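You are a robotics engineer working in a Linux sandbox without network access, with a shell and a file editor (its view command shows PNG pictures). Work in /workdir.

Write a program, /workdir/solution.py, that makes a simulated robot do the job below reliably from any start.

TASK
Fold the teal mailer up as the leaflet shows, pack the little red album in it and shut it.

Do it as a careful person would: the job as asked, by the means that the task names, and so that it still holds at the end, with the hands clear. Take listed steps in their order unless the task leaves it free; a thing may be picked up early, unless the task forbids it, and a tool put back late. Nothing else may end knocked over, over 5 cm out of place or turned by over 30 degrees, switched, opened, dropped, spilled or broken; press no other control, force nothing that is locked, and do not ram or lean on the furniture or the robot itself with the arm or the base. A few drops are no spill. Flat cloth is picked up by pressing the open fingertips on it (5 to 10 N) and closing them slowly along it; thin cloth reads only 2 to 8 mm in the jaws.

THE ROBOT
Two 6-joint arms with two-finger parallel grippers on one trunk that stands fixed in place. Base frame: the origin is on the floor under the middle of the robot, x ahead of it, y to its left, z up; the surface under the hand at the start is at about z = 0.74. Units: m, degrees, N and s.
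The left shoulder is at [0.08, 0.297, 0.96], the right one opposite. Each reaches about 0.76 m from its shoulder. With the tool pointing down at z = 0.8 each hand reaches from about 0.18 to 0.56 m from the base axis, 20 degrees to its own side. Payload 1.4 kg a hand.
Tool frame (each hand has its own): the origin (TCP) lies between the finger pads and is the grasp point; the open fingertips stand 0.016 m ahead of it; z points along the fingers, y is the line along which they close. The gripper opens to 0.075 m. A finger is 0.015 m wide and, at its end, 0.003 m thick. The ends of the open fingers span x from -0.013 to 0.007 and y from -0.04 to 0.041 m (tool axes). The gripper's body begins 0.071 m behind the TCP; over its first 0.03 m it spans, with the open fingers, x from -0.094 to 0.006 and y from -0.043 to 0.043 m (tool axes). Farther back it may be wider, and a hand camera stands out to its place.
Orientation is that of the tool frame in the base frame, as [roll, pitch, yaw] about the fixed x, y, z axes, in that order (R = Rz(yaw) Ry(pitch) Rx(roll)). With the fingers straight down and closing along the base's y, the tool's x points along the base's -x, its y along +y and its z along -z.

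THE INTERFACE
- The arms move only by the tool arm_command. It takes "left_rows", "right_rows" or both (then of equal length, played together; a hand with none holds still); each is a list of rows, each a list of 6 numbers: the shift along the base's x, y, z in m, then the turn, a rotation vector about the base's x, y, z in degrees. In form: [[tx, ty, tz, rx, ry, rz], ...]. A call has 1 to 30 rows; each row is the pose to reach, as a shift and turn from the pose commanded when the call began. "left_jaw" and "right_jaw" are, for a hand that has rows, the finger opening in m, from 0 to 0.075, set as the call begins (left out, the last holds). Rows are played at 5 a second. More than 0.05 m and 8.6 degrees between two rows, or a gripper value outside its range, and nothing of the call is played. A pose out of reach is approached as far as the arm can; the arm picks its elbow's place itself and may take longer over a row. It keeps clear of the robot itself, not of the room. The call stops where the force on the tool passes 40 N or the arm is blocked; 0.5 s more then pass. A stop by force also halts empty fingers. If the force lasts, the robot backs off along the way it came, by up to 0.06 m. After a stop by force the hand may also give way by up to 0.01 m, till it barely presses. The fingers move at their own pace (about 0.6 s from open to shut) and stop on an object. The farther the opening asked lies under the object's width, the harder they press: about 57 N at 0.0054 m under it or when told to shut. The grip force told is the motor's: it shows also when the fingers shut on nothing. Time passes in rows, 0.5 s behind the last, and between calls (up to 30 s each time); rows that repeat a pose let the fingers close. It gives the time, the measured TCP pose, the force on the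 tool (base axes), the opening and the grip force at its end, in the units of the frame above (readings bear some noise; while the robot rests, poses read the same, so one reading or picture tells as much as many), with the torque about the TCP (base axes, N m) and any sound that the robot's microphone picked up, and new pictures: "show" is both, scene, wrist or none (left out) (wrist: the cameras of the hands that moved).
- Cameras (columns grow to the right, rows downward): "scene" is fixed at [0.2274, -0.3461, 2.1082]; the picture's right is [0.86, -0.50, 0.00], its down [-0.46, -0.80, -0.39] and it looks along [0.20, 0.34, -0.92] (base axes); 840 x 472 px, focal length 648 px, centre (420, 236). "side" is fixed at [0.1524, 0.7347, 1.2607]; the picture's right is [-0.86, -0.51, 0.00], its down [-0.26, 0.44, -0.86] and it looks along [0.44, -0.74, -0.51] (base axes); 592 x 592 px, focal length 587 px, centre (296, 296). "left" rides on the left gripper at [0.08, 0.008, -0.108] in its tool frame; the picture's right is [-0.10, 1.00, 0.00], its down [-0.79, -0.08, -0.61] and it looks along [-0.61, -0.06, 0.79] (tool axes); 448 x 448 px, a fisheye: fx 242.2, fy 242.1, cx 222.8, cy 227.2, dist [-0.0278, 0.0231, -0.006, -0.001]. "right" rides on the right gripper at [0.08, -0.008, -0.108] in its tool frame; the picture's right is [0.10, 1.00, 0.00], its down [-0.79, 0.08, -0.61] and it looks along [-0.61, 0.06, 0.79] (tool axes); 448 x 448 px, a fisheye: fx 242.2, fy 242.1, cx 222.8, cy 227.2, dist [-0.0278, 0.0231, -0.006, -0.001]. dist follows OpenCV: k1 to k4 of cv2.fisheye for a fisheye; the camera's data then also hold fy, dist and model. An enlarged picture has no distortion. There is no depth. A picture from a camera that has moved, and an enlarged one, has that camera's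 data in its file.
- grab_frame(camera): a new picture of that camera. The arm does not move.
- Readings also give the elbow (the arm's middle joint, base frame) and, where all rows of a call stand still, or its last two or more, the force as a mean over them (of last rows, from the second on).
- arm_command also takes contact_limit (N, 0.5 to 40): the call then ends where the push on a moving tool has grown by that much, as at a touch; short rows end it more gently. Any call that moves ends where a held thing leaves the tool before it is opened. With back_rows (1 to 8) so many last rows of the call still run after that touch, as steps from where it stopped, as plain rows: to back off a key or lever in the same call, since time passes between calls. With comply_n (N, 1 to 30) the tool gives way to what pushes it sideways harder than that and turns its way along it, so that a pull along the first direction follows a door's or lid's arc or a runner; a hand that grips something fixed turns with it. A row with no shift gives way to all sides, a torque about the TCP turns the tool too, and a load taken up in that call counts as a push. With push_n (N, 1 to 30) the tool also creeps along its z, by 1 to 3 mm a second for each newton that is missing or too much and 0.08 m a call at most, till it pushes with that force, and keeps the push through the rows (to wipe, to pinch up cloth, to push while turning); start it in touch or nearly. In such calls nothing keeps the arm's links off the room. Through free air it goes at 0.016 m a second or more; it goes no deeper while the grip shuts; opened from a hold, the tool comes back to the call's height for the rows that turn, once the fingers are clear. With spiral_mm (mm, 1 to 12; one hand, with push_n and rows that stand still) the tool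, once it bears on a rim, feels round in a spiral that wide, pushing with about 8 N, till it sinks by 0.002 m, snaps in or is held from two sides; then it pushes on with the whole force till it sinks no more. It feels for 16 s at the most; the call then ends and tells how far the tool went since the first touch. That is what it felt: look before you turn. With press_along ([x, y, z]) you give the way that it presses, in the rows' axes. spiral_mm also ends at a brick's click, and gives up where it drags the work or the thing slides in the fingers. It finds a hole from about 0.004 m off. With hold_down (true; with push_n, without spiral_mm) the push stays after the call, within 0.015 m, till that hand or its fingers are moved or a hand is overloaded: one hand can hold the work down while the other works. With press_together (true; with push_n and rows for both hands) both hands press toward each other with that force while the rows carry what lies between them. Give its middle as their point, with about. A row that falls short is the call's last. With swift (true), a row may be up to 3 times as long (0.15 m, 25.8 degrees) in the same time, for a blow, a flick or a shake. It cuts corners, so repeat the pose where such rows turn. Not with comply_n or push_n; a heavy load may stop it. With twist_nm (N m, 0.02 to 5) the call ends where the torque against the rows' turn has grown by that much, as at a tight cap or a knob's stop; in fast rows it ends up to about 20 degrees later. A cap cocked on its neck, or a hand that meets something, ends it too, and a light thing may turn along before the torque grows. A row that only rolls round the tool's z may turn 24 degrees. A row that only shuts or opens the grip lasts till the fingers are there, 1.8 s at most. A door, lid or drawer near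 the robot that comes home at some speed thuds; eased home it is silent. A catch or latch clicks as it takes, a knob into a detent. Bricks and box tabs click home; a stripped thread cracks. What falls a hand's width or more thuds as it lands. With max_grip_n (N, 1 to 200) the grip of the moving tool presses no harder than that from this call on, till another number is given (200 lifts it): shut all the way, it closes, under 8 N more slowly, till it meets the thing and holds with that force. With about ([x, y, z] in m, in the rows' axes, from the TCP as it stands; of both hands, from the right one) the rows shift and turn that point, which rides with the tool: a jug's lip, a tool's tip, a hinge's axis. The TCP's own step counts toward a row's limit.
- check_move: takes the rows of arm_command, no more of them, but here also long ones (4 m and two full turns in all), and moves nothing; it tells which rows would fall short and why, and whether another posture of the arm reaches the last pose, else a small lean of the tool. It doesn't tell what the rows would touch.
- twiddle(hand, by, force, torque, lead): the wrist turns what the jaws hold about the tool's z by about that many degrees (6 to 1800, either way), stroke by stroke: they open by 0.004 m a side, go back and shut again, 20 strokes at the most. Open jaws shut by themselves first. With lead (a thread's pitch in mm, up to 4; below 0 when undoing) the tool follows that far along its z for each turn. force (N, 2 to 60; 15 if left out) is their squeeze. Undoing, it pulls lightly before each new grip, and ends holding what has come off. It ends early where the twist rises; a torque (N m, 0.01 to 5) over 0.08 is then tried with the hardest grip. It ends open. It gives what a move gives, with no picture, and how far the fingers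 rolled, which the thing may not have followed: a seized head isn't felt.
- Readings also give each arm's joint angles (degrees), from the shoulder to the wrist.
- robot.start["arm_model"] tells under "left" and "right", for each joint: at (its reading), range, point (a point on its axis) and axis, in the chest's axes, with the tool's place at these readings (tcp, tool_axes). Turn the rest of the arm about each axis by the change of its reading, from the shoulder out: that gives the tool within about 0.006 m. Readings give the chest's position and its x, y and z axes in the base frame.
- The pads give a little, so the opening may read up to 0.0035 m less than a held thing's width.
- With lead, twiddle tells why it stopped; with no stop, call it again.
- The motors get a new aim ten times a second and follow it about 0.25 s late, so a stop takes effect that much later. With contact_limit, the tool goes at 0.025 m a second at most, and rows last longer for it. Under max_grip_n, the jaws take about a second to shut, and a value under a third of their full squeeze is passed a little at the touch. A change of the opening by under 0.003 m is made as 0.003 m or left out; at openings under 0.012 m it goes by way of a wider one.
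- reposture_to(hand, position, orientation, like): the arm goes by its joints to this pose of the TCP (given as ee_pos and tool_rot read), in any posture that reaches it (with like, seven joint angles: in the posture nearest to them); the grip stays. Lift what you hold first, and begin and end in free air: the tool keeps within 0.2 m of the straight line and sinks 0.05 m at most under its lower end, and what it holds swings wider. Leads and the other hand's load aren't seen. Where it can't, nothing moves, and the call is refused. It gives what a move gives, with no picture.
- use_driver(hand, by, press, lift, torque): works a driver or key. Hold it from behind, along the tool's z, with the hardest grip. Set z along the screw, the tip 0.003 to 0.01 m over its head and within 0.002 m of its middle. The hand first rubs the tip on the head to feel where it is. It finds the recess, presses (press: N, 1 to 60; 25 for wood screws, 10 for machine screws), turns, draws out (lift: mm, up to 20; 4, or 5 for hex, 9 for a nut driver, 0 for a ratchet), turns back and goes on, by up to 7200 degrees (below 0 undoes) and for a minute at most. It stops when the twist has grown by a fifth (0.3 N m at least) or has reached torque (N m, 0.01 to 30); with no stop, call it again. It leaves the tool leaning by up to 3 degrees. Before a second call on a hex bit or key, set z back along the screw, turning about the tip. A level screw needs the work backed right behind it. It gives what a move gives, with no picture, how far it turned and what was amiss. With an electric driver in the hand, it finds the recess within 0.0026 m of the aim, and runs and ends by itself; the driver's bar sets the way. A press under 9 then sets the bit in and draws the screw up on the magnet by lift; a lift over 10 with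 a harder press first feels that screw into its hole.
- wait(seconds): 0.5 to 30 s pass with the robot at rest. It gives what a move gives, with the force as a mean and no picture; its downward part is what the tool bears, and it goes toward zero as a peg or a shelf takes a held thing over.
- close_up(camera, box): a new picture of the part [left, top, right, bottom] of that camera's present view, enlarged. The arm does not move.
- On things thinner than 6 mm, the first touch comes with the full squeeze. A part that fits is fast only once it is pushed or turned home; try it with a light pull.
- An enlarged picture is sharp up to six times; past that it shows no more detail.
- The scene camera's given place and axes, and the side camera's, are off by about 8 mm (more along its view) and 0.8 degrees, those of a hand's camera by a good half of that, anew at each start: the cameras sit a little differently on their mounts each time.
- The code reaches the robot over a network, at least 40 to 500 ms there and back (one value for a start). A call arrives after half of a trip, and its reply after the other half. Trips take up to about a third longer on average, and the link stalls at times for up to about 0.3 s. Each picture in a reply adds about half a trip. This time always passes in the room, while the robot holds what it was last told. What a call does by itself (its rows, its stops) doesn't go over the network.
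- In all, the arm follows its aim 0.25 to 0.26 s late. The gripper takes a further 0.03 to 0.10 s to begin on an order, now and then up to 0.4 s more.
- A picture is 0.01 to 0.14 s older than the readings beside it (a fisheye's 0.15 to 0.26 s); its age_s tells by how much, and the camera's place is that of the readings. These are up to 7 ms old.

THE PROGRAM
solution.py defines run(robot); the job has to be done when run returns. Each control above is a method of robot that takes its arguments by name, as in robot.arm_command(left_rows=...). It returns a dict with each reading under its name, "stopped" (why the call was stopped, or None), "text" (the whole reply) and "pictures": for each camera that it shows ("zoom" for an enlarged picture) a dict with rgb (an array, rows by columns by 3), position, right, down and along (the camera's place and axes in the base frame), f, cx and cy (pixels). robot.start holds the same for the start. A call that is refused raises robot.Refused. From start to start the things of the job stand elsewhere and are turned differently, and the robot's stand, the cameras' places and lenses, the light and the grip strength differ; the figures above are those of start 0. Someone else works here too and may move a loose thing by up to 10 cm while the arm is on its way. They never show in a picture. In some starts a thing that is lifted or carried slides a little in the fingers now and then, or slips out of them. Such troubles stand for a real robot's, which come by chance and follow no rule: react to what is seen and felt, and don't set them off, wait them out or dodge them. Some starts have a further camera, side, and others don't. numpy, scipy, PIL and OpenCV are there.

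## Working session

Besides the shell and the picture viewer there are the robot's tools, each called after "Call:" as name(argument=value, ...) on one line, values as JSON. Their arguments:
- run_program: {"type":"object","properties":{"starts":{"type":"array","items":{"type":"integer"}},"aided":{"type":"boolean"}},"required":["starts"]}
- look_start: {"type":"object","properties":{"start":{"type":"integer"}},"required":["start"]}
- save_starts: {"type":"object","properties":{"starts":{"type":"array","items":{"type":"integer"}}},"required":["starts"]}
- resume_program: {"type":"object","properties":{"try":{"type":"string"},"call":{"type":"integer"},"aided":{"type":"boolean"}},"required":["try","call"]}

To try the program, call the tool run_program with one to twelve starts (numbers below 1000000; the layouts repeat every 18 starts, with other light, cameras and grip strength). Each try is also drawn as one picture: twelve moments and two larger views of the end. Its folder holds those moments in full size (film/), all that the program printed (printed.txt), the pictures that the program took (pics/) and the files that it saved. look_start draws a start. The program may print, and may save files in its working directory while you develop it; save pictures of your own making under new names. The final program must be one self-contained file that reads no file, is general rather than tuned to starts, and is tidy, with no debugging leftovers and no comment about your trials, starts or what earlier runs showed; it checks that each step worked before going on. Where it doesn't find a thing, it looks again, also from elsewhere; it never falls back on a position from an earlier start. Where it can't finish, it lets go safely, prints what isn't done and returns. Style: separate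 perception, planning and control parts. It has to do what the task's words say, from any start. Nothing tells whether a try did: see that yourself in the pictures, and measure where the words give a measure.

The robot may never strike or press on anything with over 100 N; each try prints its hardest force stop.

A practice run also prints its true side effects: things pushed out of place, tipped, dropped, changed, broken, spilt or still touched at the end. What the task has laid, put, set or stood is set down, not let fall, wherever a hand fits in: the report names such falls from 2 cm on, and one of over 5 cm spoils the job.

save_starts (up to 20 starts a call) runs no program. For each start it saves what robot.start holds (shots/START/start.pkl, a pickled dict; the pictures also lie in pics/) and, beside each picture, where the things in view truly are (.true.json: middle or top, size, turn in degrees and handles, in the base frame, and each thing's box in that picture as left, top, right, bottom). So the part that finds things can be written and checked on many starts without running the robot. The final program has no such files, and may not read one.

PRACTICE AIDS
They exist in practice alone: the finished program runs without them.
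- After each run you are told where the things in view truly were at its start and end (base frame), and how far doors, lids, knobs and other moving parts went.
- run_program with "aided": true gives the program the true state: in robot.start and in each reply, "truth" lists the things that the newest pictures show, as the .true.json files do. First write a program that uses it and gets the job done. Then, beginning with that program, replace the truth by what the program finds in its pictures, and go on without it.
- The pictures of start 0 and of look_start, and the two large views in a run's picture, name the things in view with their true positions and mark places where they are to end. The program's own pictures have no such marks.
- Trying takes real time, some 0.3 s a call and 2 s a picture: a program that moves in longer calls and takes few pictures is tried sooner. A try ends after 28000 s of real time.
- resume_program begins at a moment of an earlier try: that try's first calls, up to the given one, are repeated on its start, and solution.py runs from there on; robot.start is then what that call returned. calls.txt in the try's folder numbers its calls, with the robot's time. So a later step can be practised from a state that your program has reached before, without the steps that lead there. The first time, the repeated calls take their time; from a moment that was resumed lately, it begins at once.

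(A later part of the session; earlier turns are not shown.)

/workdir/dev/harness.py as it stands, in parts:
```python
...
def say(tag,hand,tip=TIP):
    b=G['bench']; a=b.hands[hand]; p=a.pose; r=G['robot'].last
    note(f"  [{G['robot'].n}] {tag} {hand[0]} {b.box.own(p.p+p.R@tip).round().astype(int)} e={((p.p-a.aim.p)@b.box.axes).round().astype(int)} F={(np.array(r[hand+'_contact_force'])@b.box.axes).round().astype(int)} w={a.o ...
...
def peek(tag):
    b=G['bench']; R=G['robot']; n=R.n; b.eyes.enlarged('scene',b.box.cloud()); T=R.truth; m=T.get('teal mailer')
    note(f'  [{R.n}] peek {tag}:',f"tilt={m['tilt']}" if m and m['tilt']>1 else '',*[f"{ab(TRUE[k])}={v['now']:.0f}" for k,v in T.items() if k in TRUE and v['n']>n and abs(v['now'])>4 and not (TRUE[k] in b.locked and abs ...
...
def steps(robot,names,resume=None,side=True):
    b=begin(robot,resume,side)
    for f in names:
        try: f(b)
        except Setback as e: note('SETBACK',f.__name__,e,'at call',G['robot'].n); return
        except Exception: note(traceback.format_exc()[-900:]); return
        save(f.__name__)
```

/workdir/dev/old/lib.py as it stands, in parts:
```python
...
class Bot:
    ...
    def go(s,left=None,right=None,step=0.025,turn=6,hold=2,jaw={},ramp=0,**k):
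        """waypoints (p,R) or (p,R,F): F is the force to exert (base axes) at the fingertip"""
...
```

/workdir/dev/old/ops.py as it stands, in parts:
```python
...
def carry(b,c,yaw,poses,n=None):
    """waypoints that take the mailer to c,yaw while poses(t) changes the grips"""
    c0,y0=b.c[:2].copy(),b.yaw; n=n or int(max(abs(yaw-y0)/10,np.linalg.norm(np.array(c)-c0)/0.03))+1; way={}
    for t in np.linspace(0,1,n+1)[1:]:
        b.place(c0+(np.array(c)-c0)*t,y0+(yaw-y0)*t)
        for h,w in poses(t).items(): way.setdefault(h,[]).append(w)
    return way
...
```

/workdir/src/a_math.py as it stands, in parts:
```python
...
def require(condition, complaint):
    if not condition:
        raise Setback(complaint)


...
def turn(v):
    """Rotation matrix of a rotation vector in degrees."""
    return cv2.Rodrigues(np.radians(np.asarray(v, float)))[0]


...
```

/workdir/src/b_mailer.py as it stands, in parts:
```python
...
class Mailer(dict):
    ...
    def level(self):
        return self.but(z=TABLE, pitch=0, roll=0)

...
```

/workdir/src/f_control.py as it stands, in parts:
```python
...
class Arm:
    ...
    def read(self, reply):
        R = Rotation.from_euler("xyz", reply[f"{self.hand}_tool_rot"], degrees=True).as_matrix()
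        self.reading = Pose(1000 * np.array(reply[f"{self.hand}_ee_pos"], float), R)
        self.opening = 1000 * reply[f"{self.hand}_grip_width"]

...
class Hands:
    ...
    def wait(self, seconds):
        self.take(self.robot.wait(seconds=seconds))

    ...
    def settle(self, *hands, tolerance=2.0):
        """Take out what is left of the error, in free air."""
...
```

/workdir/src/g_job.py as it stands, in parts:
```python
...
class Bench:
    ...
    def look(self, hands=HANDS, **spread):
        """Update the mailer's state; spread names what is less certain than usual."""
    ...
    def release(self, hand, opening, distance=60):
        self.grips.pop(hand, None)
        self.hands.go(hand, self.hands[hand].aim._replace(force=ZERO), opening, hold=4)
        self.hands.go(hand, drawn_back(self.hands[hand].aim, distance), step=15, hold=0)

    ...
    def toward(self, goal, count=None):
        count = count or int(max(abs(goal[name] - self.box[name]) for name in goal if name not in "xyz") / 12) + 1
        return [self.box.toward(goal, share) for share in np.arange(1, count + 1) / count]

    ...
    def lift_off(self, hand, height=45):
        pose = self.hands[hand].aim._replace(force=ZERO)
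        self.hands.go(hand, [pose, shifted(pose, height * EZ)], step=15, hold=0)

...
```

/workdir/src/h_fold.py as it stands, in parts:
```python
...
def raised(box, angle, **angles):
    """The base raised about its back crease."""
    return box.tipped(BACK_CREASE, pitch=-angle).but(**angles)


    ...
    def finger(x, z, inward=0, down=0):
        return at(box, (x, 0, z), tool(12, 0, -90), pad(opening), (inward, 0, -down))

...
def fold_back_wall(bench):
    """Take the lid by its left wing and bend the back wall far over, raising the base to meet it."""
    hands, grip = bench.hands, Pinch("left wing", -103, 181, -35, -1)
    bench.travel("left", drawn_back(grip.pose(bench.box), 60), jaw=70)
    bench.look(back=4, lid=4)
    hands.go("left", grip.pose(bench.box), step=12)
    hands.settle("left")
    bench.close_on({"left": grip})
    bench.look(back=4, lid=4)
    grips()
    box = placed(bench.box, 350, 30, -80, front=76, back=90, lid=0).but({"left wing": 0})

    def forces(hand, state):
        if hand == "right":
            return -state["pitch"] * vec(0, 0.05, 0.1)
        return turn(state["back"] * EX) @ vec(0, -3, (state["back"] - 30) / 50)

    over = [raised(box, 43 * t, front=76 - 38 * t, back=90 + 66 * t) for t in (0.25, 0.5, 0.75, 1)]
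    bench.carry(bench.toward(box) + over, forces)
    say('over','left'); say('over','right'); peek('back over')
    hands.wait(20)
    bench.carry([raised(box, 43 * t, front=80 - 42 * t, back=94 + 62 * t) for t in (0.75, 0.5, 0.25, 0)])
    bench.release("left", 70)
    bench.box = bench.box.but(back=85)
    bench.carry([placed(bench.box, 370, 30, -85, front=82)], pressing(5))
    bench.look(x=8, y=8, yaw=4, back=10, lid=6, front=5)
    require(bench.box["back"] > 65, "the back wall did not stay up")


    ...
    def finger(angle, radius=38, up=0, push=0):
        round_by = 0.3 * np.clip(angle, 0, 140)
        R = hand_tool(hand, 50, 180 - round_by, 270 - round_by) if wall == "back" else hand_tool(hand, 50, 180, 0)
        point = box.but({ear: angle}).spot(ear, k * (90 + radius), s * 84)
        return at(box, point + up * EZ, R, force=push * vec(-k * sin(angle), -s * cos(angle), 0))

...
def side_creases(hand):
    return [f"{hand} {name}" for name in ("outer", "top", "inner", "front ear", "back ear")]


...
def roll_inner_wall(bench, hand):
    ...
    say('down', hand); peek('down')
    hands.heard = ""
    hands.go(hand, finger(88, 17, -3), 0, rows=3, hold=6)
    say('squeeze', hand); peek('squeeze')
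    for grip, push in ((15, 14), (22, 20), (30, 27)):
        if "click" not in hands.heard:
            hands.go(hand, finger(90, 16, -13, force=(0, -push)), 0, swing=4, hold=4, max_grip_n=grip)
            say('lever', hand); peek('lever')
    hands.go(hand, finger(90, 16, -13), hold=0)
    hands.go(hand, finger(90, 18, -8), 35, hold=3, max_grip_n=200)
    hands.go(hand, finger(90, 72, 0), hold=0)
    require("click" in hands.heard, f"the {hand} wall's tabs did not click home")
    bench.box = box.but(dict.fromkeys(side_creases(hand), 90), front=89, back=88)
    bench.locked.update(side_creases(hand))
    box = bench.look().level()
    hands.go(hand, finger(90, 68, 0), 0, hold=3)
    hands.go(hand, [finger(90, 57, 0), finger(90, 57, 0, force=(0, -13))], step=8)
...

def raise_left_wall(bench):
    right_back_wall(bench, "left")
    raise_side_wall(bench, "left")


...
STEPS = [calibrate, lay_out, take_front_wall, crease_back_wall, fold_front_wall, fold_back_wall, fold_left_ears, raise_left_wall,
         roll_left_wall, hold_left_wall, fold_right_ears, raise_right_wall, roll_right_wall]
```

```bash
cd /workdir; cat src/e_plan.py src/f_control.py
```

```text
from d_see import *


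def tool(lean, toward, x_heading):
    """Fingers down, then leaned so that they point toward one azimuth; the tool's x began along the other."""
    return turn(cross(bearing(toward), EZ) * lean) @ frame(-EZ, bearing(x_heading))


def hand_tool(hand, lean, toward, x_heading):
    """As tool for the right hand, mirrored for the left."""
    return tool(lean, toward, x_heading) if hand == "right" else tool(lean, 180 - toward, 180 - x_heading)


def pad(opening):
    """The end of the finger on the tool's y side; a negative opening gives the other one."""
    return vec(-2, opening / 2, 16)


def at(box, point, R, tip=TIP, force=ZERO):
    """The pose with its tip at a point; point, orientation and force are in the mailer's frame."""
    R = box.axes @ R
    return Pose(box.origin + box.axes @ np.asarray(point, float) - R @ tip, R, box.axes @ np.asarray(force, float))


def reach_out(hand, point, lean, force=ZERO):
    """Fingertips at a point of the base frame, leaning away from the hand's shoulder."""
    out = azimuth(point - SHOULDER[hand])
    R = tool(lean, out, out + 180)
    return Pose(point - R @ TIP, R, np.asarray(force, float))


def drawn_back(pose, distance):
    return Pose(pose.p - pose.R[:, 2] * distance, pose.R)


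def shifted(pose, shift):
    return Pose(pose.p + shift, pose.R, pose.force)


def rest_pose(hand):
    return reach_out(hand, vec(260, -400 * SIDE[hand], 905), 0)


class Pinch(namedtuple("Pinch", "panel x y heading flip z", defaults=[CARD / 2])):
    """A grip on a panel: place of the TCP and heading of the fingers in the flat blank; flip is the side of the tool's y."""

    def pose(self, box, force=ZERO):
        R, t = box.frames()[self.panel]
        z, y = bearing(self.heading), self.flip * EZ
        return Pose(R @ vec(self.x, self.y, self.z) + t, R @ np.array([cross(y, z), y, z]).T, box.axes @ np.asarray(force, float))

    def as_held(self, box, pose):
        R, t = box.frames()[self.panel]
        x, y, _ = (pose.p - t) @ R
        return self._replace(x=x, y=y, heading=self.heading + wrap(azimuth(pose.R[:, 2] @ R) - self.heading))


def plan_way(hand, start, goal, opening, things, other_hand, room=25.0):
    """Poses that lead through free air from start to goal, and what is left of the cost of coming near anything."""
    trees = cKDTree(things), cKDTree(other_hand)
    q0, q1, rotation = joints(hand, start), joints(hand, goal), turn_of(goal.R @ start.R.T)
    tips = start.p + start.R @ TIP, goal.p + goal.R @ TIP

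    def way(x, by_joints):
        for t in np.linspace(0, 1, 13)[1:]:
            s = np.clip((t - x[6]) / (1 - x[6] - x[7]), 0, 1)
            R = linkage(hand, q0 + (q1 - q0) * s)[0].R if by_joints and t < 1 else turn(rotation * s) @ start.R
            detour = [np.interp(t, [0, 0.25, 0.75, 1], [0, a, b, 0]) for a, b in zip(x[:3], x[3:6])]
            yield Pose(tips[0] * (1 - t) + tips[1] * t + detour - R @ TIP, R)

    def gaps(pose):
        points = hand_points(pose, opening)
        body = np.vstack([points, wrist_points(hand, pose)])
        return vec(trees[0].query(body, distance_upper_bound=room)[0].min(),
                   trees[1].query(body, distance_upper_bound=room + 15)[0].min() - 15,
                   points[:, 2].min() - TABLE + 5, trunk_gap(points), 4 * margin(hand, pose))

    def cost(x, by_joints, bound):
        total, q = (norm(x[:3]) + norm(x[3:6])) / 330, q0
        for pose in list(way(x, by_joints))[:-1]:
            before, q = q, joints(hand, pose)
            total += max(0, np.abs(q - before).max() - 25) / 5 + 10 * np.sum(np.maximum(0, 1 - gaps(pose) / room) ** 2)
            if total > bound:
                break
        return total

    best = (1e9, None, None)
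    for by_joints in (False, True):
        for up in (0, 50, 100):
            x = vec(0, 0, up, 0, 0, up, 0.1, 0.1)
            best = min(best, (cost(x, by_joints, best[0]), x, by_joints), key=lambda entry: entry[0])
    random = np.random.default_rng(0)
    for _ in range(150):
        if best[0] < 0.8:
            break
        x = best[1] + random.normal(size=8) * np.repeat([30, 0.1], [6, 2]) * (random.random(8) < 0.5)
        x[6:] = np.clip(x[6:], 0, 0.4)
        by_joints = best[2] ^ (random.random() < 0.15)
        best = min(best, (cost(x, by_joints, best[0]), x, by_joints), key=lambda entry: entry[0])
    return list(way(*best[1:])), best[0]


def freedom(hand, pose, opening=0.0, other_hand=None):
    """Millimetres of room toward the robot's body and its joint limits."""
    room = 4 * margin(hand, pose)
    if room > 0:
        points = hand_points(pose, opening)
        room = min(room, trunk_gap(points))
        if other_hand is not None:
            room = min(room, cKDTree(other_hand).query(points)[0].min() - 15)
    return room


def survey_poses(hand, box, random):
    """Endless varied poses over the work place from which the hand's camera sees the flat mailer."""
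    middle = box.origin + 50 * box.axes[:, 1]
    while True:
        R = turn(-90 * EZ) @ hand_tool(hand, random.uniform(0, 60), random.uniform(60, 260), random.uniform(-180, 180))
        tip = random.uniform([280, -110 - 40 * SIDE[hand], TABLE + 60], [500, 190 - 40 * SIDE[hand], TABLE + 150])
        pose = Pose(tip - R @ TIP, R)
        sight = middle - pose.p - R @ vec(80, 0, -108)
        if unit(sight) @ R @ vec(-0.61, 0, 0.79) > 0.8 and norm(sight) > 200 and freedom(hand, pose, 75) > 40:
            points = hand_points(pose, 75)
            if points[:, 2].min() > TABLE + 50 and points[:, 0].max() < 560:
                yield pose


def drag_plan(box, goal):
    """A spot on the flat blank and a lean for each hand's fingertips, and the mailer's states on the way."""
    steps = int(max(norm(goal.origin - box.origin) / 20, abs(goal["yaw"] - box["yaw"]) / 8)) + 1
    states = [box.toward(goal, share) for share in np.linspace(0, 1, steps + 1)]

    def room(choice):
        least = 40
        for state in states[:-1:2] + states[-1:]:
            left, right = (reach_out(hand, state.origin + state.axes @ spot, lean) for hand, (spot, lean) in zip(HANDS, choice))
            least = min(least, freedom("left", left), freedom("right", right, 0, hand_points(left, 0)))
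        return least

    lefts = [(vec(x, y, CARD), lean) for x, y in ((-125, 0), (-110, 85), (-50, 150)) for lean in (20, 5)]
    rights = [(vec(x, y, CARD), lean) for x, y in ((120, 0), (165, 10)) for lean in (20, 35)]
    return dict(zip(HANDS, max(((a, b) for a in lefts for b in rights), key=room))), states


def least_lean(hand, points):
    """The smallest lean with which the fingertips reach all the points."""
    return max(range(10, 80, 5), key=lambda lean: min(10, *(margin(hand, reach_out(hand, p, lean)) for p in points)))
from e_plan import *

FRICTION = vec(0.2, 1.25, 0.8, 0.6, 0.7, 0.55)
STIFFNESS = vec(80, 80, 80, 10, 10, 10) * 1000 * np.pi / 180


class Arm:
    """What is known of one arm. aim is the true pose that is wanted; command is what the motors were told for it."""

    def __init__(self, hand, reply):
        self.hand, self.errors = hand, ArmErrors(hand, ArmErrors.USUAL)
        self.travel, self.trim, self.contact = np.zeros(6), np.zeros(6), TIP
        self.read(reply)
        self.jaw = self.opening
        self.forget_command()

    def read(self, reply):
        R = Rotation.from_euler("xyz", reply[f"{self.hand}_tool_rot"], degrees=True).as_matrix()
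        self.reading = Pose(1000 * np.array(reply[f"{self.hand}_ee_pos"], float), R)
        self.opening = 1000 * reply[f"{self.hand}_grip_width"]

    @property
    def pose(self):
        return self.errors.true_pose(self.reading, self.travel)

    def forget_command(self):
        self.command, self.aim, self.trim = self.reading, self.pose, np.zeros(6)

    def joint_error(self):
        return self.errors.read_joints(self.pose) - self.errors.read_joints(self.aim)

    def commands(self, aims):
        """Lead each aim by the joints' friction, and by their give under the force that is to be exerted."""
        before, last, commands = self.errors.read_joints(self.aim), self.command, []
        for aim in aims:
            q = self.errors.read_joints(aim)
            self.travel = np.where(np.abs(q - before) > 0.02, np.sign(q - before), self.travel)
            _, points, axes = linkage(self.hand, q)
            give = np.cross(axes, aim.p + aim.R @ self.contact - points) @ aim.force / STIFFNESS
            led = q + (FRICTION + BACKLASH) * self.travel + give + self.trim
            p, R, _ = linkage(self.hand, np.clip(led, LIMITS[:, 0] - [0, 0, 4, 0, 0, 0], LIMITS[:, 1]))[0]
            shift, rotation = p - last.p, turn_of(R @ last.R.T)
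            last = Pose(last.p + shift * min(1, 48 / (norm(shift) + 1e-9)), turn(rotation * min(1, 8.4 / (norm(rotation) + 1e-9))) @ last.R)
            commands.append(last)
            before = q
        return commands


class Hands:
    """Moves both arms through true poses."""

    def __init__(self, robot):
        self.robot, self.heard = robot, ""
        self.arms = {hand: Arm(hand, robot.start) for hand in HANDS}

    def __getitem__(self, hand):
        return self.arms[hand]

    def take(self, reply):
        for arm in self.arms.values():
            arm.read(reply)
        self.heard += str(reply.get("heard") or "")
        return reply

    def wait(self, seconds):
        self.take(self.robot.wait(seconds=seconds))

    def move(self, ways, jaws=(), step=25, swing=6, rows=1, hold=2, **options):
        """ways gives a pose or a list of poses for each hand; each leg takes at least so many rows."""
        jaws = dict(jaws)
        ways = {**{hand: self[hand].aim for hand in jaws}, **ways}
        ways = {hand: [self[hand].aim] + ([way] if isinstance(way, Pose) else list(way)) for hand, way in ways.items()}
        aims = {hand: [] for hand in ways}
        for i in range(1, max(map(len, ways.values()))):
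            legs = {hand: (way[min(i - 1, len(way) - 1)], way[min(i, len(way) - 1)]) for hand, way in ways.items()}
            n = int(np.ceil(max(max(norm(b.p - a.p) / step, norm(turn_of(b.R @ a.R.T)) / swing, norm(b.force - a.force) / 3, rows)
                                for a, b in legs.values()) - 1e-6))
            for hand, (a, b) in legs.items():
                rotation = turn_of(b.R @ a.R.T)
                aims[hand] += [Pose(a.p + (b.p - a.p) * t, turn(rotation * t) @ a.R, a.force + (b.force - a.force) * t)
                               for t in np.arange(1, n + 1) / n]
        aims = {hand: way + way[-1:] * hold for hand, way in aims.items()}
        for first in range(0, max(map(len, aims.values())), 30):
            self.play({hand: way[first:first + 30] for hand, way in aims.items()}, jaws, options)

    def play(self, aims, jaws, options):
        arguments = dict(options)
        for hand, way in aims.items():
            arm = self[hand]
            commands = arm.commands(way)
            arguments[f"{hand}_rows"] = [np.r_[(c.p - arm.command.p) / 1000, turn_of(c.R @ arm.command.R.T)].tolist() for c in commands]
            arm.command, arm.aim = commands[-1], way[-1]
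            if hand in jaws:
                arm.jaw = jaws[hand]
                arguments[f"{hand}_jaw"] = jaws[hand] / 1000
        reply = self.take(self.robot.arm_command(**arguments))
        if reply["stopped"]:
            for arm in self.arms.values():
                arm.forget_command()
            raise Setback(f"a move was stopped: {reply['stopped']}")
        for hand in aims:
            if f"{hand} hand out of reach" in reply["text"]:
                self.anchor(hand)

    def anchor(self, hand):
        """After a move that fell short, make the commanded pose the present one."""
        arm = self[hand]
        try:
            angles = Rotation.from_matrix(arm.reading.R).as_euler("xyz", degrees=True)
            self.take(self.robot.reposture_to(hand=hand, position=(arm.reading.p / 1000).tolist(), orientation=angles.tolist()))
        except self.robot.Refused:
            pass
        arm.forget_command()

    def go(self, hand, way, jaw=None, **options):
        self.move({hand: way}, {} if jaw is None else {hand: jaw}, **options)

    def grip(self, jaws, **options):
        self.move({}, jaws, hold=4, **options)

    def settle(self, *hands, tolerance=2.0):
        """Take out what is left of the error, in free air."""
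        for _ in range(3):
            off = [self[h] for h in hands if norm(self[h].pose.p - self[h].aim.p) > tolerance
                   or norm(turn_of(self[h].pose.R @ self[h].aim.R.T)) > 1.5]
            if not off:
                return
            for arm in off:
                error = arm.joint_error()
                large = np.abs(error) > 0.15
                arm.travel = np.where(large, -np.sign(error), arm.travel)
                arm.trim = np.clip(arm.trim - 0.7 * error * large, -1.5, 1.5)
            self.move({arm.hand: arm.aim for arm in off})


class Eyes:
    """Takes pictures and corrects their cameras' places."""

    def __init__(self, robot, hands):
        self.robot, self.hands = robot, hands
        self.fixed = {name: View(picture) for name, picture in robot.start["pictures"].items() if name in ("scene", "side")}
        self.offsets = {name: np.zeros(6) for name in self.fixed}

    def snap(self, camera):
        return View(self.robot.grab_frame(camera=camera)["pictures"][camera])

    def wrist(self, hand):
        view, arm = self.snap(hand), self.hands[hand]
        view.position, view.axes = arm.errors.true_camera(view.position, view.axes, arm.reading, arm.travel)
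        return view

    def enlarged(self, camera, points):
        """A fixed camera's picture of the part of its view that holds the points, or of all of it."""
        whole = self.fixed[camera]
        pixels, edge = whole.project(points), 45 * whole.density(points.mean(0))
        box = np.clip([pixels.min(0) - edge, pixels.max(0) + edge], 0, whole.size[::-1]).astype(int)
        if (box[1] - box[0]).min() < 30:
            view = self.snap(camera)
        else:
            view = View(self.robot.close_up(camera=camera, box=box.ravel().tolist())["pictures"]["zoom"])
        view.move(self.offsets[camera])
        return view

    def align(self, camera, box):
        """Correct a fixed camera's place by the flat mailer; tells whether it saw enough of it."""
        self.offsets[camera] = np.zeros(6)
        fit = fit_edges([self.enlarged(camera, box.cloud())], box, {}, (10, 1), (35, 25, 15, 8, 5, 3, 3))
        self.offsets[camera] = fit.offsets[0]
        return fit.agreeing > 100

    def views(self, points, hands=HANDS):
        return [self.enlarged(camera, points) for camera in self.fixed] + [self.wrist(hand) for hand in hands]
```

```bash
cd /workdir; cat src/b_mailer.py; sed -n 1,71p src/a_math.py | grep -E "^def |^[A-Z]"; cat dev/n.py; cat solution.py
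```

```text
from a_math import *

CARD = 3.0


def arc(cx, cy, radius, start, end, n=6):
    return [(cx + radius * cos(a), cy + radius * sin(a)) for a in np.linspace(start, end, n)]


def blank():
    """Panels of the flat blank: parent, a point of the crease, the way out from it, outline."""
    panels = {
        "base": (None, None, None, [(-93.2, -59), (93.2, -59), (93.2, 59), (-93.2, 59)]),
        "front": ("base", (0, -59), -EY, [(-90, -59), (-90, -111.3), *arc(0, -111.3, 10, 180, 0), (90, -111.3), (90, -59)]),
        "back": ("base", (0, 59), EY, [(-90, 59), (90, 59), (90, 112.3), (-90, 112.3)]),
        "lid": ("back", (0, 112.3), EY, [(-82, 112.3), (82, 112.3), (82, 226.7), (-82, 226.7)]),
        "tuck": ("lid", (0, 226.7), EY, [(-77.5, 226.7), (77.5, 226.7), *arc(57.5, 253, 20, 0, 90), *arc(-57.5, 253, 20, 90, 180)]),
    }
    ear = [(89.9, 61.5), (141, 61.5), (145, 65), (145, 93), (120, 108), (89.9, 109.5)]
    inner = [(153.1, 56), (204.5, 53)]
    halves = {
        "front ear": ("front", 89.9, [(x, -y) for x, y in ear]),
        "back ear": ("back", 89.9, ear),
        "wing": ("lid", 82, [(82, 115), (95, 119.5), (110, 135), (126, 165), (126, 204), (82, 219)]),
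        "outer": ("base", 93.2, [(93.2, -59.5), (146.4, -59.5), (146.4, 59.5), (93.2, 59.5)]),
        "top": ("outer", 146.4, [(146.4, -56.3), (153.1, -56.3), (153.1, 56.3), (146.4, 56.3)]),
        "inner": ("top", 153.1, inner + [(x, -y) for x, y in inner[::-1]]),
    }
    for side, k in (("left", -1), ("right", 1)):
        for name, (parent, crease, outline) in halves.items():
            parent = parent if parent in panels else f"{side} {parent}"
            panels[f"{side} {name}"] = (parent, (k * crease, 0), k * EX, [(k * x, y) for x, y in outline])
    return panels


PANELS = blank()
HINGES = list(PANELS)[1:]
POSE = ["x", "y", "z", "yaw", "pitch", "roll"]


def paint_blank():
    """Panel number of each square millimetre of the flat blank, -1 beside it."""
    image = np.full((500, 500), -1, "i2")
    for i, (*_, outline) in enumerate(PANELS.values()):
        cv2.fillPoly(image, [np.round((np.array(outline) + BLANK_ORIGIN) * 8).astype("i4")], i, shift=3)
    return image


BLANK_ORIGIN = vec(250, 170)
BLANK = paint_blank()


def panel_at(points):
    cell = np.clip(np.nan_to_num(points[..., :2]) + BLANK_ORIGIN + 0.5, 0, 499).astype(int)
    return BLANK[cell[..., 1], cell[..., 0]]


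class Rim:
    """Points along all outlines in the flat blank."""

    def __init__(self, step=4.0):
        rows = []
        for i, (*_, outline) in enumerate(PANELS.values()):
            corners = np.array(outline, float)
            if cv2.contourArea(corners.astype("f4"), True) < 0:
                corners = corners[::-1]
            for a, b in zip(corners, np.roll(corners, -1, 0)):
                n, d = int(np.ceil(norm(b - a) / step)), unit(b - a)
                rows += [(*(a + (b - a) * t / n), CARD / 2, d[1], -d[0], 0, i, t) for t in range(n)]
        rows = np.array(rows)
        self.point, self.normal, self.panel = rows[:, :3], rows[:, 3:6], rows[:, 6].astype(int)
        self.corner = rows[:, 7] == 0
        beyond = panel_at(self.point + 1.5 * self.normal)
        parent = np.array([-9] + [list(PANELS).index(PANELS[name][0]) for name in HINGES])
        self.cut = (beyond < 0) | ((parent[beyond] != self.panel) & (parent[self.panel] != beyond))


RIM = Rim()


class Mailer(dict):
    """Pose and crease angles. Own frame: origin under the base's middle, x to the right, y to the back."""

    def but(self, changes=(), **more):
        return Mailer({**self, **dict(changes), **more})

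    def toward(self, other, share):
        return Mailer({name: value + (other[name] - value) * share for name, value in self.items()})

    def level(self):
        return self.but(z=TABLE, pitch=0, roll=0)

    def tipped(self, pivot, **angles):
        """With another pitch or roll, turned about a point of the base."""
        box = self.but(angles)
        return box.but(zip("xyz", self.origin + (self.axes - box.axes) @ pivot))

    @property
    def origin(self):
        return vec(self["x"], self["y"], self["z"])

    @property
    def axes(self):
        return turn(EZ * self["yaw"]) @ turn([self["pitch"], self["roll"], 0])

    def own(self, point):
        return (point - self.origin) @ self.axes

    def spot(self, panel, x, y, z=CARD / 2):
        """Where a point of the flat blank is now, in the mailer's own frame."""
        R, t = self.frames()[panel]
        return self.own(R @ vec(x, y, z) + t)

    def frames(self):
        """Rotation and shift that carry each panel from the flat blank into the base frame."""
        frames = {"base": (self.axes, self.origin)}
        for name in HINGES:
            parent, point, out, _ = PANELS[name]
            (Rp, tp), pivot, R = frames[parent], vec(*point, CARD / 2), turn(cross(out, EZ) * self[name])
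            frames[name] = (Rp @ R, tp + Rp @ (pivot - R @ pivot))
        return frames

    def stacked(self):
        R, t = zip(*self.frames().values())
        return np.array(R), np.array(t)

    def cloud(self):
        grid = np.mgrid[-210:210:6, -115:275:6, 1.5:2].reshape(3, -1).T
        grid = grid[panel_at(grid) >= 0]
        points, panel = np.vstack([grid, RIM.point]), np.r_[panel_at(grid), RIM.panel]
        R, t = self.stacked()
        return np.einsum("nij,nj->ni", R[panel], points) + t[panel]


def flat_mailer(x, y, yaw):
    return Mailer(dict.fromkeys(POSE + HINGES, 0.0), x=x, y=y, z=TABLE, yaw=yaw)


ALBUM_SIZE = vec(56, 90, 22)
Album = namedtuple("Album", "centre yaw")


def album_corners(album):
    """The four upper corners, then the four lower ones."""
    signs = np.array([(x, y, z) for z in (1, -1) for x, y in ((1, 1), (-1, 1), (-1, -1), (1, -1))])
    return (signs * ALBUM_SIZE / 2) @ turn(EZ * album.yaw).T + album.centre
EX, EY, EZ = np.eye(3)
ZERO = np.zeros(3)
TABLE = 740.0
def require(condition, complaint):
def cos(deg):
def sin(deg):
def vec(*values):
def norm(v):
def unit(v):
def cross(a, b):
def azimuth(v):
def bearing(deg):
def wrap(deg, period=360):
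def turn(v):
def turn_of(R):
def frame(z, x_hint):
#!/usr/bin/env python3
"""n.py [run] [from-step] : compact notes; only looks that are off, and the last of each step"""
import sys,glob,re,os
a=sys.argv[1:]; run=a[0] if a and a[0]!='-' else sorted(os.listdir('/workdir/runs'))[-1][:3]; frm=a[1] if len(a)>1 else None; ALL=os.environ.get('ALL'); only=os.environ.get('S')
for d in sorted(glob.glob(f'/workdir/runs/{run}_*')):
    if only and d.split('start')[-1] not in only.split(','): continue
    print('##',d.split('_')[-1]); L=open(d+'/notes.txt').read().replace('array','').replace('np.float64','').split('\n')[:-1]
    if frm:
        k=[i for i,l in enumerate(L) if l.startswith('=== '+frm)]
        L=L[k[0]+1:] if k else (L if not any('calib' in l for l in L) else L[-3:])
    for i,l in enumerate(L):
        nxt=L[i+1] if i+1<len(L) else '==='
        if '] look' in l:
            errs=[abs(int(x)) for x in re.findall(r'\(([+-]\d+)\)',re.sub(r' [lr][ti]=\S+','',l))]; m=re.search(r'dxy=\[\s*(-?\d+)\s+(-?\d+)\]',l)
            bad=max(errs,default=0)>=6 or (m and max(abs(int(m[1])),abs(int(m[2])))>=3)
            if not(ALL or bad or nxt.startswith(('===','SETB'))): continue
            l=re.sub(r'dxy=\[\s*-?[01]\s+-?[01]\] ?','',l); l=re.sub(r'dyaw=-?[01] ','',l); l=re.sub(r' [zpr]-?[01](?= )','',l); l=re.sub(r'tilt=[01] ?','',l); l=re.sub(r' [lr][fb]e=-?\d(?= |$)','',l); l=l.replace(' look','')
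        if l.startswith('==='): l=l.replace(' done at call','')
        if os.environ.get('V') and re.search(os.environ['V'],l): continue
        print(re.sub(r'\[ +','[',re.sub(r' +',' ',l)).strip()[:int(os.environ.get('W',170))])
import sys; sys.path.insert(0,'/workdir/dev')
from harness import *
def run(robot): steps(robot,STEPS[STEPS.index(fold_back_wall):],resume=('084_start3',185))
```

```bash
cd /workdir; python - <<'E'
import re
p='src/h_fold.py'; s=open(p).read()
old=s[s.index("    def forces(hand, state):\n        if hand == \"right\":\n            return -state"):s.index("    bench.release(\"left\", 70)")]
new='''    def forces(hand, state):
        share = state["pitch"] / -43
        if hand == "right":
            return share * vec(0, 3.5, 3.3)
        return turn(state["back"] * EX) @ vec(0, -3, np.interp(state["back"], (40, 90, 158), (0, 1.2, 5.5)))

    over = [raised(box, 43 * t, front=76 - 38 * t, back=90 + 68 * t, lid=-4 * t) for t in (0.25, 0.5, 0.75, 1)]
    bench.carry(bench.toward(box) + over, forces)
    say('over','left'); say('over','right'); peek('back over')
    hands.wait(20)
    bench.carry([raised(box, 43 * t, front=80 - 42 * t, back=94 + 62 * t) for t in (0.75, 0.5, 0.25, 0)])
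'''
s=s.replace(old,new)
old=s[s.index("    hands.go(hand, finger(90, 16, -13), hold=0)"):s.index("def raise_left_wall")]
new='''    hands.go(hand, [finger(90, 16, -13), finger(90, 17, -6)], hold=0)
    hands.go(hand, finger(90, 18, -3), 35, hold=3, max_grip_n=200)
    hands.go(hand, finger(90, 72, 0), hold=0)
    require("click" in hands.heard, f"the {hand} wall's tabs did not click home")
    bench.box = box.but(dict.fromkeys(side_creases(hand), 90), front=89, back=88)
    bench.locked.update(side_creases(hand))
    box = bench.look().level()
    hands.go(hand, finger(88, 64, 0), 0, hold=3)
    hands.settle(hand)
    hands.go(hand, [finger(88, 57, 0), finger(88, 57, 0, force=(0, -13))], step=8)
    say('seat', hand); peek('seat')
    bench.lift_off(hand, 20)
    bench.look()


'''
s=s.replace(old,new)
open(p,'w').write(s)
E
cat > solution.py <<'E'
import sys; sys.path.insert(0,'/workdir/dev')
from harness import *
def run(robot): steps(robot,STEPS)
E
sed -n 176,197p dev/old/ops.py; sed -n 287,337p dev/old/ops.py; sed -n 386,434p dev/old/ops.py
```

```text
def pack(b):
    h='right'; c,yaw=album(b)
    R=max((tool(0,0,yaw+s) for s in (90,-90)),key=lambda R:margin(h,np.array([*c,0.76]),R))
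    G=lambda z:(np.array([*c,0.74+z/1000])-R@TIP,R)
    b.do(h,G(70),jaw=0.075,turn=8); b.do(h,G(6),step=0.012); b.do(h,G(6),jaw=0.0,hold=6,max_grip_n=25); b.say('album',h)
    z=b.loc(h)[2]; Q=lambda z,F=0:b.P(0,-3,z,tool(0,0,0),F=(0,0,-F))
    b.do(h,[G(85),b.P(220,-10,85,tool(0,0,0)),Q(85)],turn=8); b.do(h,[Q(z+3),Q(z+3,4)],step=0.012); b.say('down',h)
    b.do(h,Q(z+3),jaw=0.064,hold=3); b.do(h,[Q(75),b.P(200,-20,110,tool(0,0,-20))],max_grip_n=200); sync(b); note('   album',(b.M.T@(b.truth['little red album']['centre']-b.c)*1000).round()); b.mark('packed')
def lid_axes(l): c,s=cs(l); return np.array([0,59,54.8]),np.array([0,-s,c]),np.array([0,-c,-s])
def wing_pinch(b,h,w,l=0,U=28,V=80,g=42,back=0,F=(0,0,0)):
    k=SIDE[h]; o,v,n=lid_axes(l); X=np.array([k,0,0.]); u=X*cs(w)[0]+n*cs(w)[1]; cg,sg=cs(g)
    return b.P(*(o+82*X+V*v+U*u),frame(-cg*v-sg*u,cg*u-sg*v),np.array([0,0,back/1000]),F)
def twist(b,end=38):
    W=lambda *a,**k:{h:wing_pinch(b,h,*a,**k) for h in HANDS}; look=lambda:b.look((0,20,90),170)
    b.go(**W(0,back=70),jaw=dict(left=0.05,right=0.05),turn=8,hold=0); b.go(**W(0),step=0.015); b.settle(*HANDS); b.go(**W(0),jaw=dict(left=0,right=0),hold=4)
    for h in HANDS: b.say('wing',h)
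    b.go(**carry(b,(0.45,0.0),-90,lambda t:W(0)),step=0.012); look(); b.mark('carried')
    b.go(**{h:[wing_pinch(b,h,w,l) for w,l in ((20,0),(40,3),(60,7),(80,11),(96,15))] for h in HANDS},turn=7); look()
    b.go(**{h:[wing_pinch(b,h,96,l) for l in (23,31,end)] for h in HANDS},turn=4); look()
    b.mark('swung'); b.go(**W(93,end),jaw=dict(left=0.036,right=0.036),hold=3); look(); b.go(**W(90,end,back=60),step=0.015); look(); b.mailer(); b.mark('wings in')
def rim(b,h,F=12):
    R=mtool(h,62,180,270); k=SIDE[h]
def lid_down(b,end=80):
    look=lambda:b.look((0,0,80),150); h='right'; b.shape.update(CLOSED,l=38,tf=0)
    b.do(h,wing_pinch(b,h,93,38),jaw=0.036,hold=3); b.do(h,wing_pinch(b,h,90,38,back=60),step=0.015,hold=0); b.resync(h); look(); b.mailer()
    l=38 if DRY(b) else ang(b,'lid')+b.truth['teal mailer']['tilt']; G=lambda l,t=0,**k:tuck_pinch(b,t,l,s=30,X=50,g=22,**k)
    travel(b,h,G(l,back=45),jaw=0.05); b.do(h,G(l),step=0.012); b.do(h,G(l),jaw=0.0,hold=4); b.do(h,(*G(l+1,-12)[:2],np.array([0,0,-2.5]))); b.say('tuck',h)
    b.do('left',wing_pinch(b,'left',93,38),jaw=0.036,hold=3); look(); b.do('left',wing_pinch(b,'left',90,38,back=55),step=0.015,hold=0); b.resync('left'); travel(b,'left',b.P(-150,20,110,tool(42,-5,-165)))
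    b.shape.update(l=end); b.do(h,[(*G(a,-15)[:2],np.array([0,0,-2.5])) for a in np.linspace(l,end+3,5)[1:]],step=0.012,hold=15); look()
    b.do(h,G(60,-5),hold=0); b.do(h,G(60,-5),jaw=0.04,hold=3); b.do(h,G(57,back=50),step=0.015); look(); b.mailer(); b.mark('lid down')
def tuck_edge(b,l,t,th,F=0,N=0,a=20,up=0):
    """the fingers' sloping edges, th from the vertical, on the tuck's free edge; F toward the lid's hinge, N across the tuck"""
    o,v,n=lid_axes(l); d=v*cs(t)[0]+n*cs(t)[1]; m=-v*cs(t)[1]+n*cs(t)[0]; p=o+114.4*v+46.3*d; w=np.array([0,cs(th)[0],-cs(th)[1]])
    return b.P(*(p-up*w),rv([0,20,0])@tool(37-th,90,-90),np.array([-0.008-0.00075*a,0,0.016-a/1000]),F*unit(o-p)+N*m)
def backstop(b,y=65,z=42,F=0): return b.P(0,y,z,tool(45,4,-160),F=(0,-F,-0.35*F))
def squeeze(b,ws):
    b.go(right=ws,left=[backstop(b,F=max(0,b.M[:,1]@w[2])) for w in ws],step=0.008); b.say('tip','right'); b.look((0,-20,80),130,('side',))
def tuck_paddle(b):
    h='right'; l0=ang(b,'lid'); E=lambda *a,**k:tuck_edge(b,*a,**k)
    b.shape.update(CLOSED,l=l0)
    travel(b,h,E(l0,0,45,up=25),jaw=0.02); travel(b,'left',backstop(b,85),jaw=0.0); b.go(**b.des); b.settle(*HANDS)
    b.do('left',backstop(b),step=0.01); b.say('stop','left'); b.look((0,-20,80),130); b.mailer()
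    tuck_fold(b,l0)
def tuck_fold(b,l0):
    h='right'; E=lambda *a,**k:tuck_edge(b,*a,**k); run=lambda *ws:(b.shape.update(l=ws[-1][0],tf=ws[-1][1]),squeeze(b,[E(*w) for w in ws]))
    run((l0,0,45,0),(l0+5,0,45,3,1),(70,0,45,4,2),(88,0,48,5,3))
    run((87,15,48,6,5),(87,35,42,6,6)); b.mark('bent')
    run((80,30,40,7,1),(70,33,38,9))
    run((60,45,36,10))
    run((57,75,28,11))
    run((57,104,17,11)); b.mark('tuck folded')
    run((57,80,22,5),(57,55,25,0)); b.do(h,E(57,55,25,up=15)); b.look((0,-20,80),130); b.mailer(); b.mark('tuck free')
def tuck_enter(b):
    h='right'; l=ang(b,'lid'); t=ang(b,'tuck flap'); R=rv([0,15,0])@tool(40,90,-30)
    T=lambda l,t,F=0,s=33,**k:tuck_at(b,l,t,s,F,R=R,**k)
    b.do('left',backstop(b,67)); travel(b,h,T(l,t,up=18),jaw=0.0); b.settle(h)
    def push(*ws):
        b.go(right=[T(*w) for w in ws],left=[backstop(b,F=0.7*w[2]*cs(180-w[0]-w[1])[0]) for w in ws],step=0.008); b.say('tip',h); b.say('stop','left'); b.look((0,-20,80),130,('side',))
    push((l,t,0),(l-3,t+18,3),(61,88,5.5))
    F=5.5
    for i in range(3):
        push((60,108,F))
        e=(b.M.T@(b.pose(h)[0]-b.des[h][0]-b.pose('left')[0]+b.des['left'][0]))[1]*1000; note('   gap error',e.round(1))
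        if e>-2: break
        F+=min(1.5,-e*0.2)
    push((68,108,F),(77,106,F)); b.mark('tuck in')
    b.go(right=T(77,100,0,up=20),left=backstop(b,70)); b.look((0,-20,80),130); b.mailer(); b.mark('tuck released')
def press_lid(b):
    h='right'; L=lambda l,**k:on_lid(b,h,l,90,0,R=tool(20,150,-50),**k)
    b.do('left',backstop(b,90,60)); travel(b,h,L(72,up=15),jaw=0.0); b.do(h,[L(80,F=2),L(90,F=7)],step=0.008,hold=10); b.say('lid',h); b.look((0,-20,80),130,('side',)); b.call('wait',seconds=10)
    b.go(right=[L(90),L(80,up=50)],left=backstop(b,90,60)); b.look((0,-20,80),130); b.call('wait',seconds=30); b.look((0,-20,80),130,('side',)); b.mark('shut')
import geom
from scipy.spatial import cKDTree
def astride(b,y,z,F=0,N=0,lean=15,W=0.046,X=10):
    """open jaws over the tuck's crease; the front fingertip at y,z"""
    R=rv([lean,0,0])@rv([0,22,0])@tool(0,0,0)
    return b.P(X,y,z,R,pad(W)*[1,-np.sign(R[1,1]),1],(0,F,-N))
def tuck_enter3(b):
    h='right'; l=ang(b,'lid'); t=ang(b,'tuck flap'); A=lambda *a,**k:astride(b,*a,**k); b.shape.update(l=l,tf=t)
    b.do('left',backstop(b,67,47)); travel(b,h,A(-90,108),jaw=0.046); b.settle(h)
    def push(*ws):
        b.go(right=[A(*w) for w in ws],left=[backstop(b,z=47,F=0.7*w[2]) for w in ws],step=0.008); b.say('tip',h,pad(0.046)); b.say('stop','left'); b.look((0,-20,80),130,('side',))
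    push((-84,86,0),(-68,82,3,1))
    push((-55,84,5.5,1))
    push((-40,86,6.5,1))
    push((-40,72,6.5,3))
    push((-45,55,6,3)); b.mark('tuck in')
    b.go(right=[A(-60,58,0,2),A(-72,66),A(-75,110)],left=backstop(b,70,47),step=0.012); b.look((0,-20,80),130); b.mailer(); b.mark('tuck released'); b.shape.update(l=70,tf=100)

def tuck_enter4(b):
    h='right'; l=ang(b,'lid'); t=ang(b,'tuck flap'); W=0.042; A=lambda *a,**k:astride(b,*a,lean=22,W=W,X=8,**k); b.shape.update(l=l,tf=t)
    b.do(h,b.P(0,-125,95,rv([0,15,0])@tool(40,90,-30))); b.do('left',backstop(b,67,47)); travel(b,h,A(-66,140),jaw=W); b.settle(h)
    def push(*ws):
        b.go(right=[A(*w) for w in ws],left=[backstop(b,z=47,F=0.7*w[2]) for w in ws],step=0.008); b.say('tip',h,pad(W)); b.say('stop','left'); b.look((0,-20,80),130,('side',))
    push((-60,120,0),(-54,100,2,1))
    push((-46,84,3,1))
    push((-46,70,3,2))
    push((-48,55,3,3)); b.mark('tuck in')
    b.go(right=[A(-60,60,0,2),A(-72,68),A(-75,110)],left=backstop(b,70,47),step=0.012); b.look((0,-20,80),130); b.mailer(); b.mark('tuck released'); b.shape.update(l=70,tf=100)
def tuck_home(b):
    h='right'; W=0.042; A=lambda y,z,F,N,lean:astride(b,y,z,F,N,lean=lean,W=W,X=8)
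    def push(*ws):
        b.go(right=[A(*w) for w in ws],left=[backstop(b,z=47,F=0.7*w[2]) for w in ws],step=0.008,turn=4); b.say('tip',h,pad(W)); b.say('stop','left'); b.look((0,-20,80),130,('side',))
    push((-52,62,3,4,14))
    push((-58,58,2,5,7))
    push((-68,56,0,8,2)); b.mark('tuck in')
    b.go(right=[A(-68,60,0,0,2),A(-75,110,0,0,2)],left=backstop(b,80,47),step=0.012); b.look((0,-20,80),130); b.call('wait',seconds=30); b.look((0,-20,80),130); b.mailer(); b.mark('tuck released')
def corner(b,l,t,F=0,N=0,lean=22,W=0.034,X=8,off=(0,0)):
    o,v,n=lid_axes(l); d=v*cs(t)[0]+n*cs(t)[1]; m=-v*cs(t)[1]+n*cs(t)[0]
    s=W*1000*cs(lean+90-l)[1]/cs(t)[1]; p=o+114.4*v-1.5*(n+m)/(1+m@n)+s*d
    return astride(b,p[1]+off[0],p[2]+off[1]+2,F*m[1]+N*n[1],-F*m[2]-N*n[2],lean,W,X)
def tuck_enter5(b):
    h='right'; b.look((0,-20,80),130); b.mailer(); W=0.034; C=lambda *a,**k:corner(b,*a,**k)
    def push(*ws):
        b.go(right=[C(*w) for w in ws],left=[backstop(b,68,47,F=0.7*w[2]) for w in ws],step=0.008); b.say('tip',h,pad(W)); b.say('stop','left'); b.look((0,-20,80),130,('side',))
    b.do(h,C(47,75,off=(-4,6)),jaw=W)
    push((47,75,0),(50,95,2,1),(58,110,4,1))
    push((66,112,4.5,1.5))
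    push((73,108,5,2))
    push((80,100,5,3)); b.mark('tuck in')
    b.go(right=[C(80,95,0,3,off=(-8,0))],jaw=dict(right=0.05),left=backstop(b,70,47)); b.look((0,-20,80),130,('side',))
    b.go(right=C(80,95,off=(-20,40)),left=backstop(b,90,60)); b.look((0,-20,80),130); b.mailer(); b.mark('tuck released'); b.shape.update(l=70,tf=100)
```

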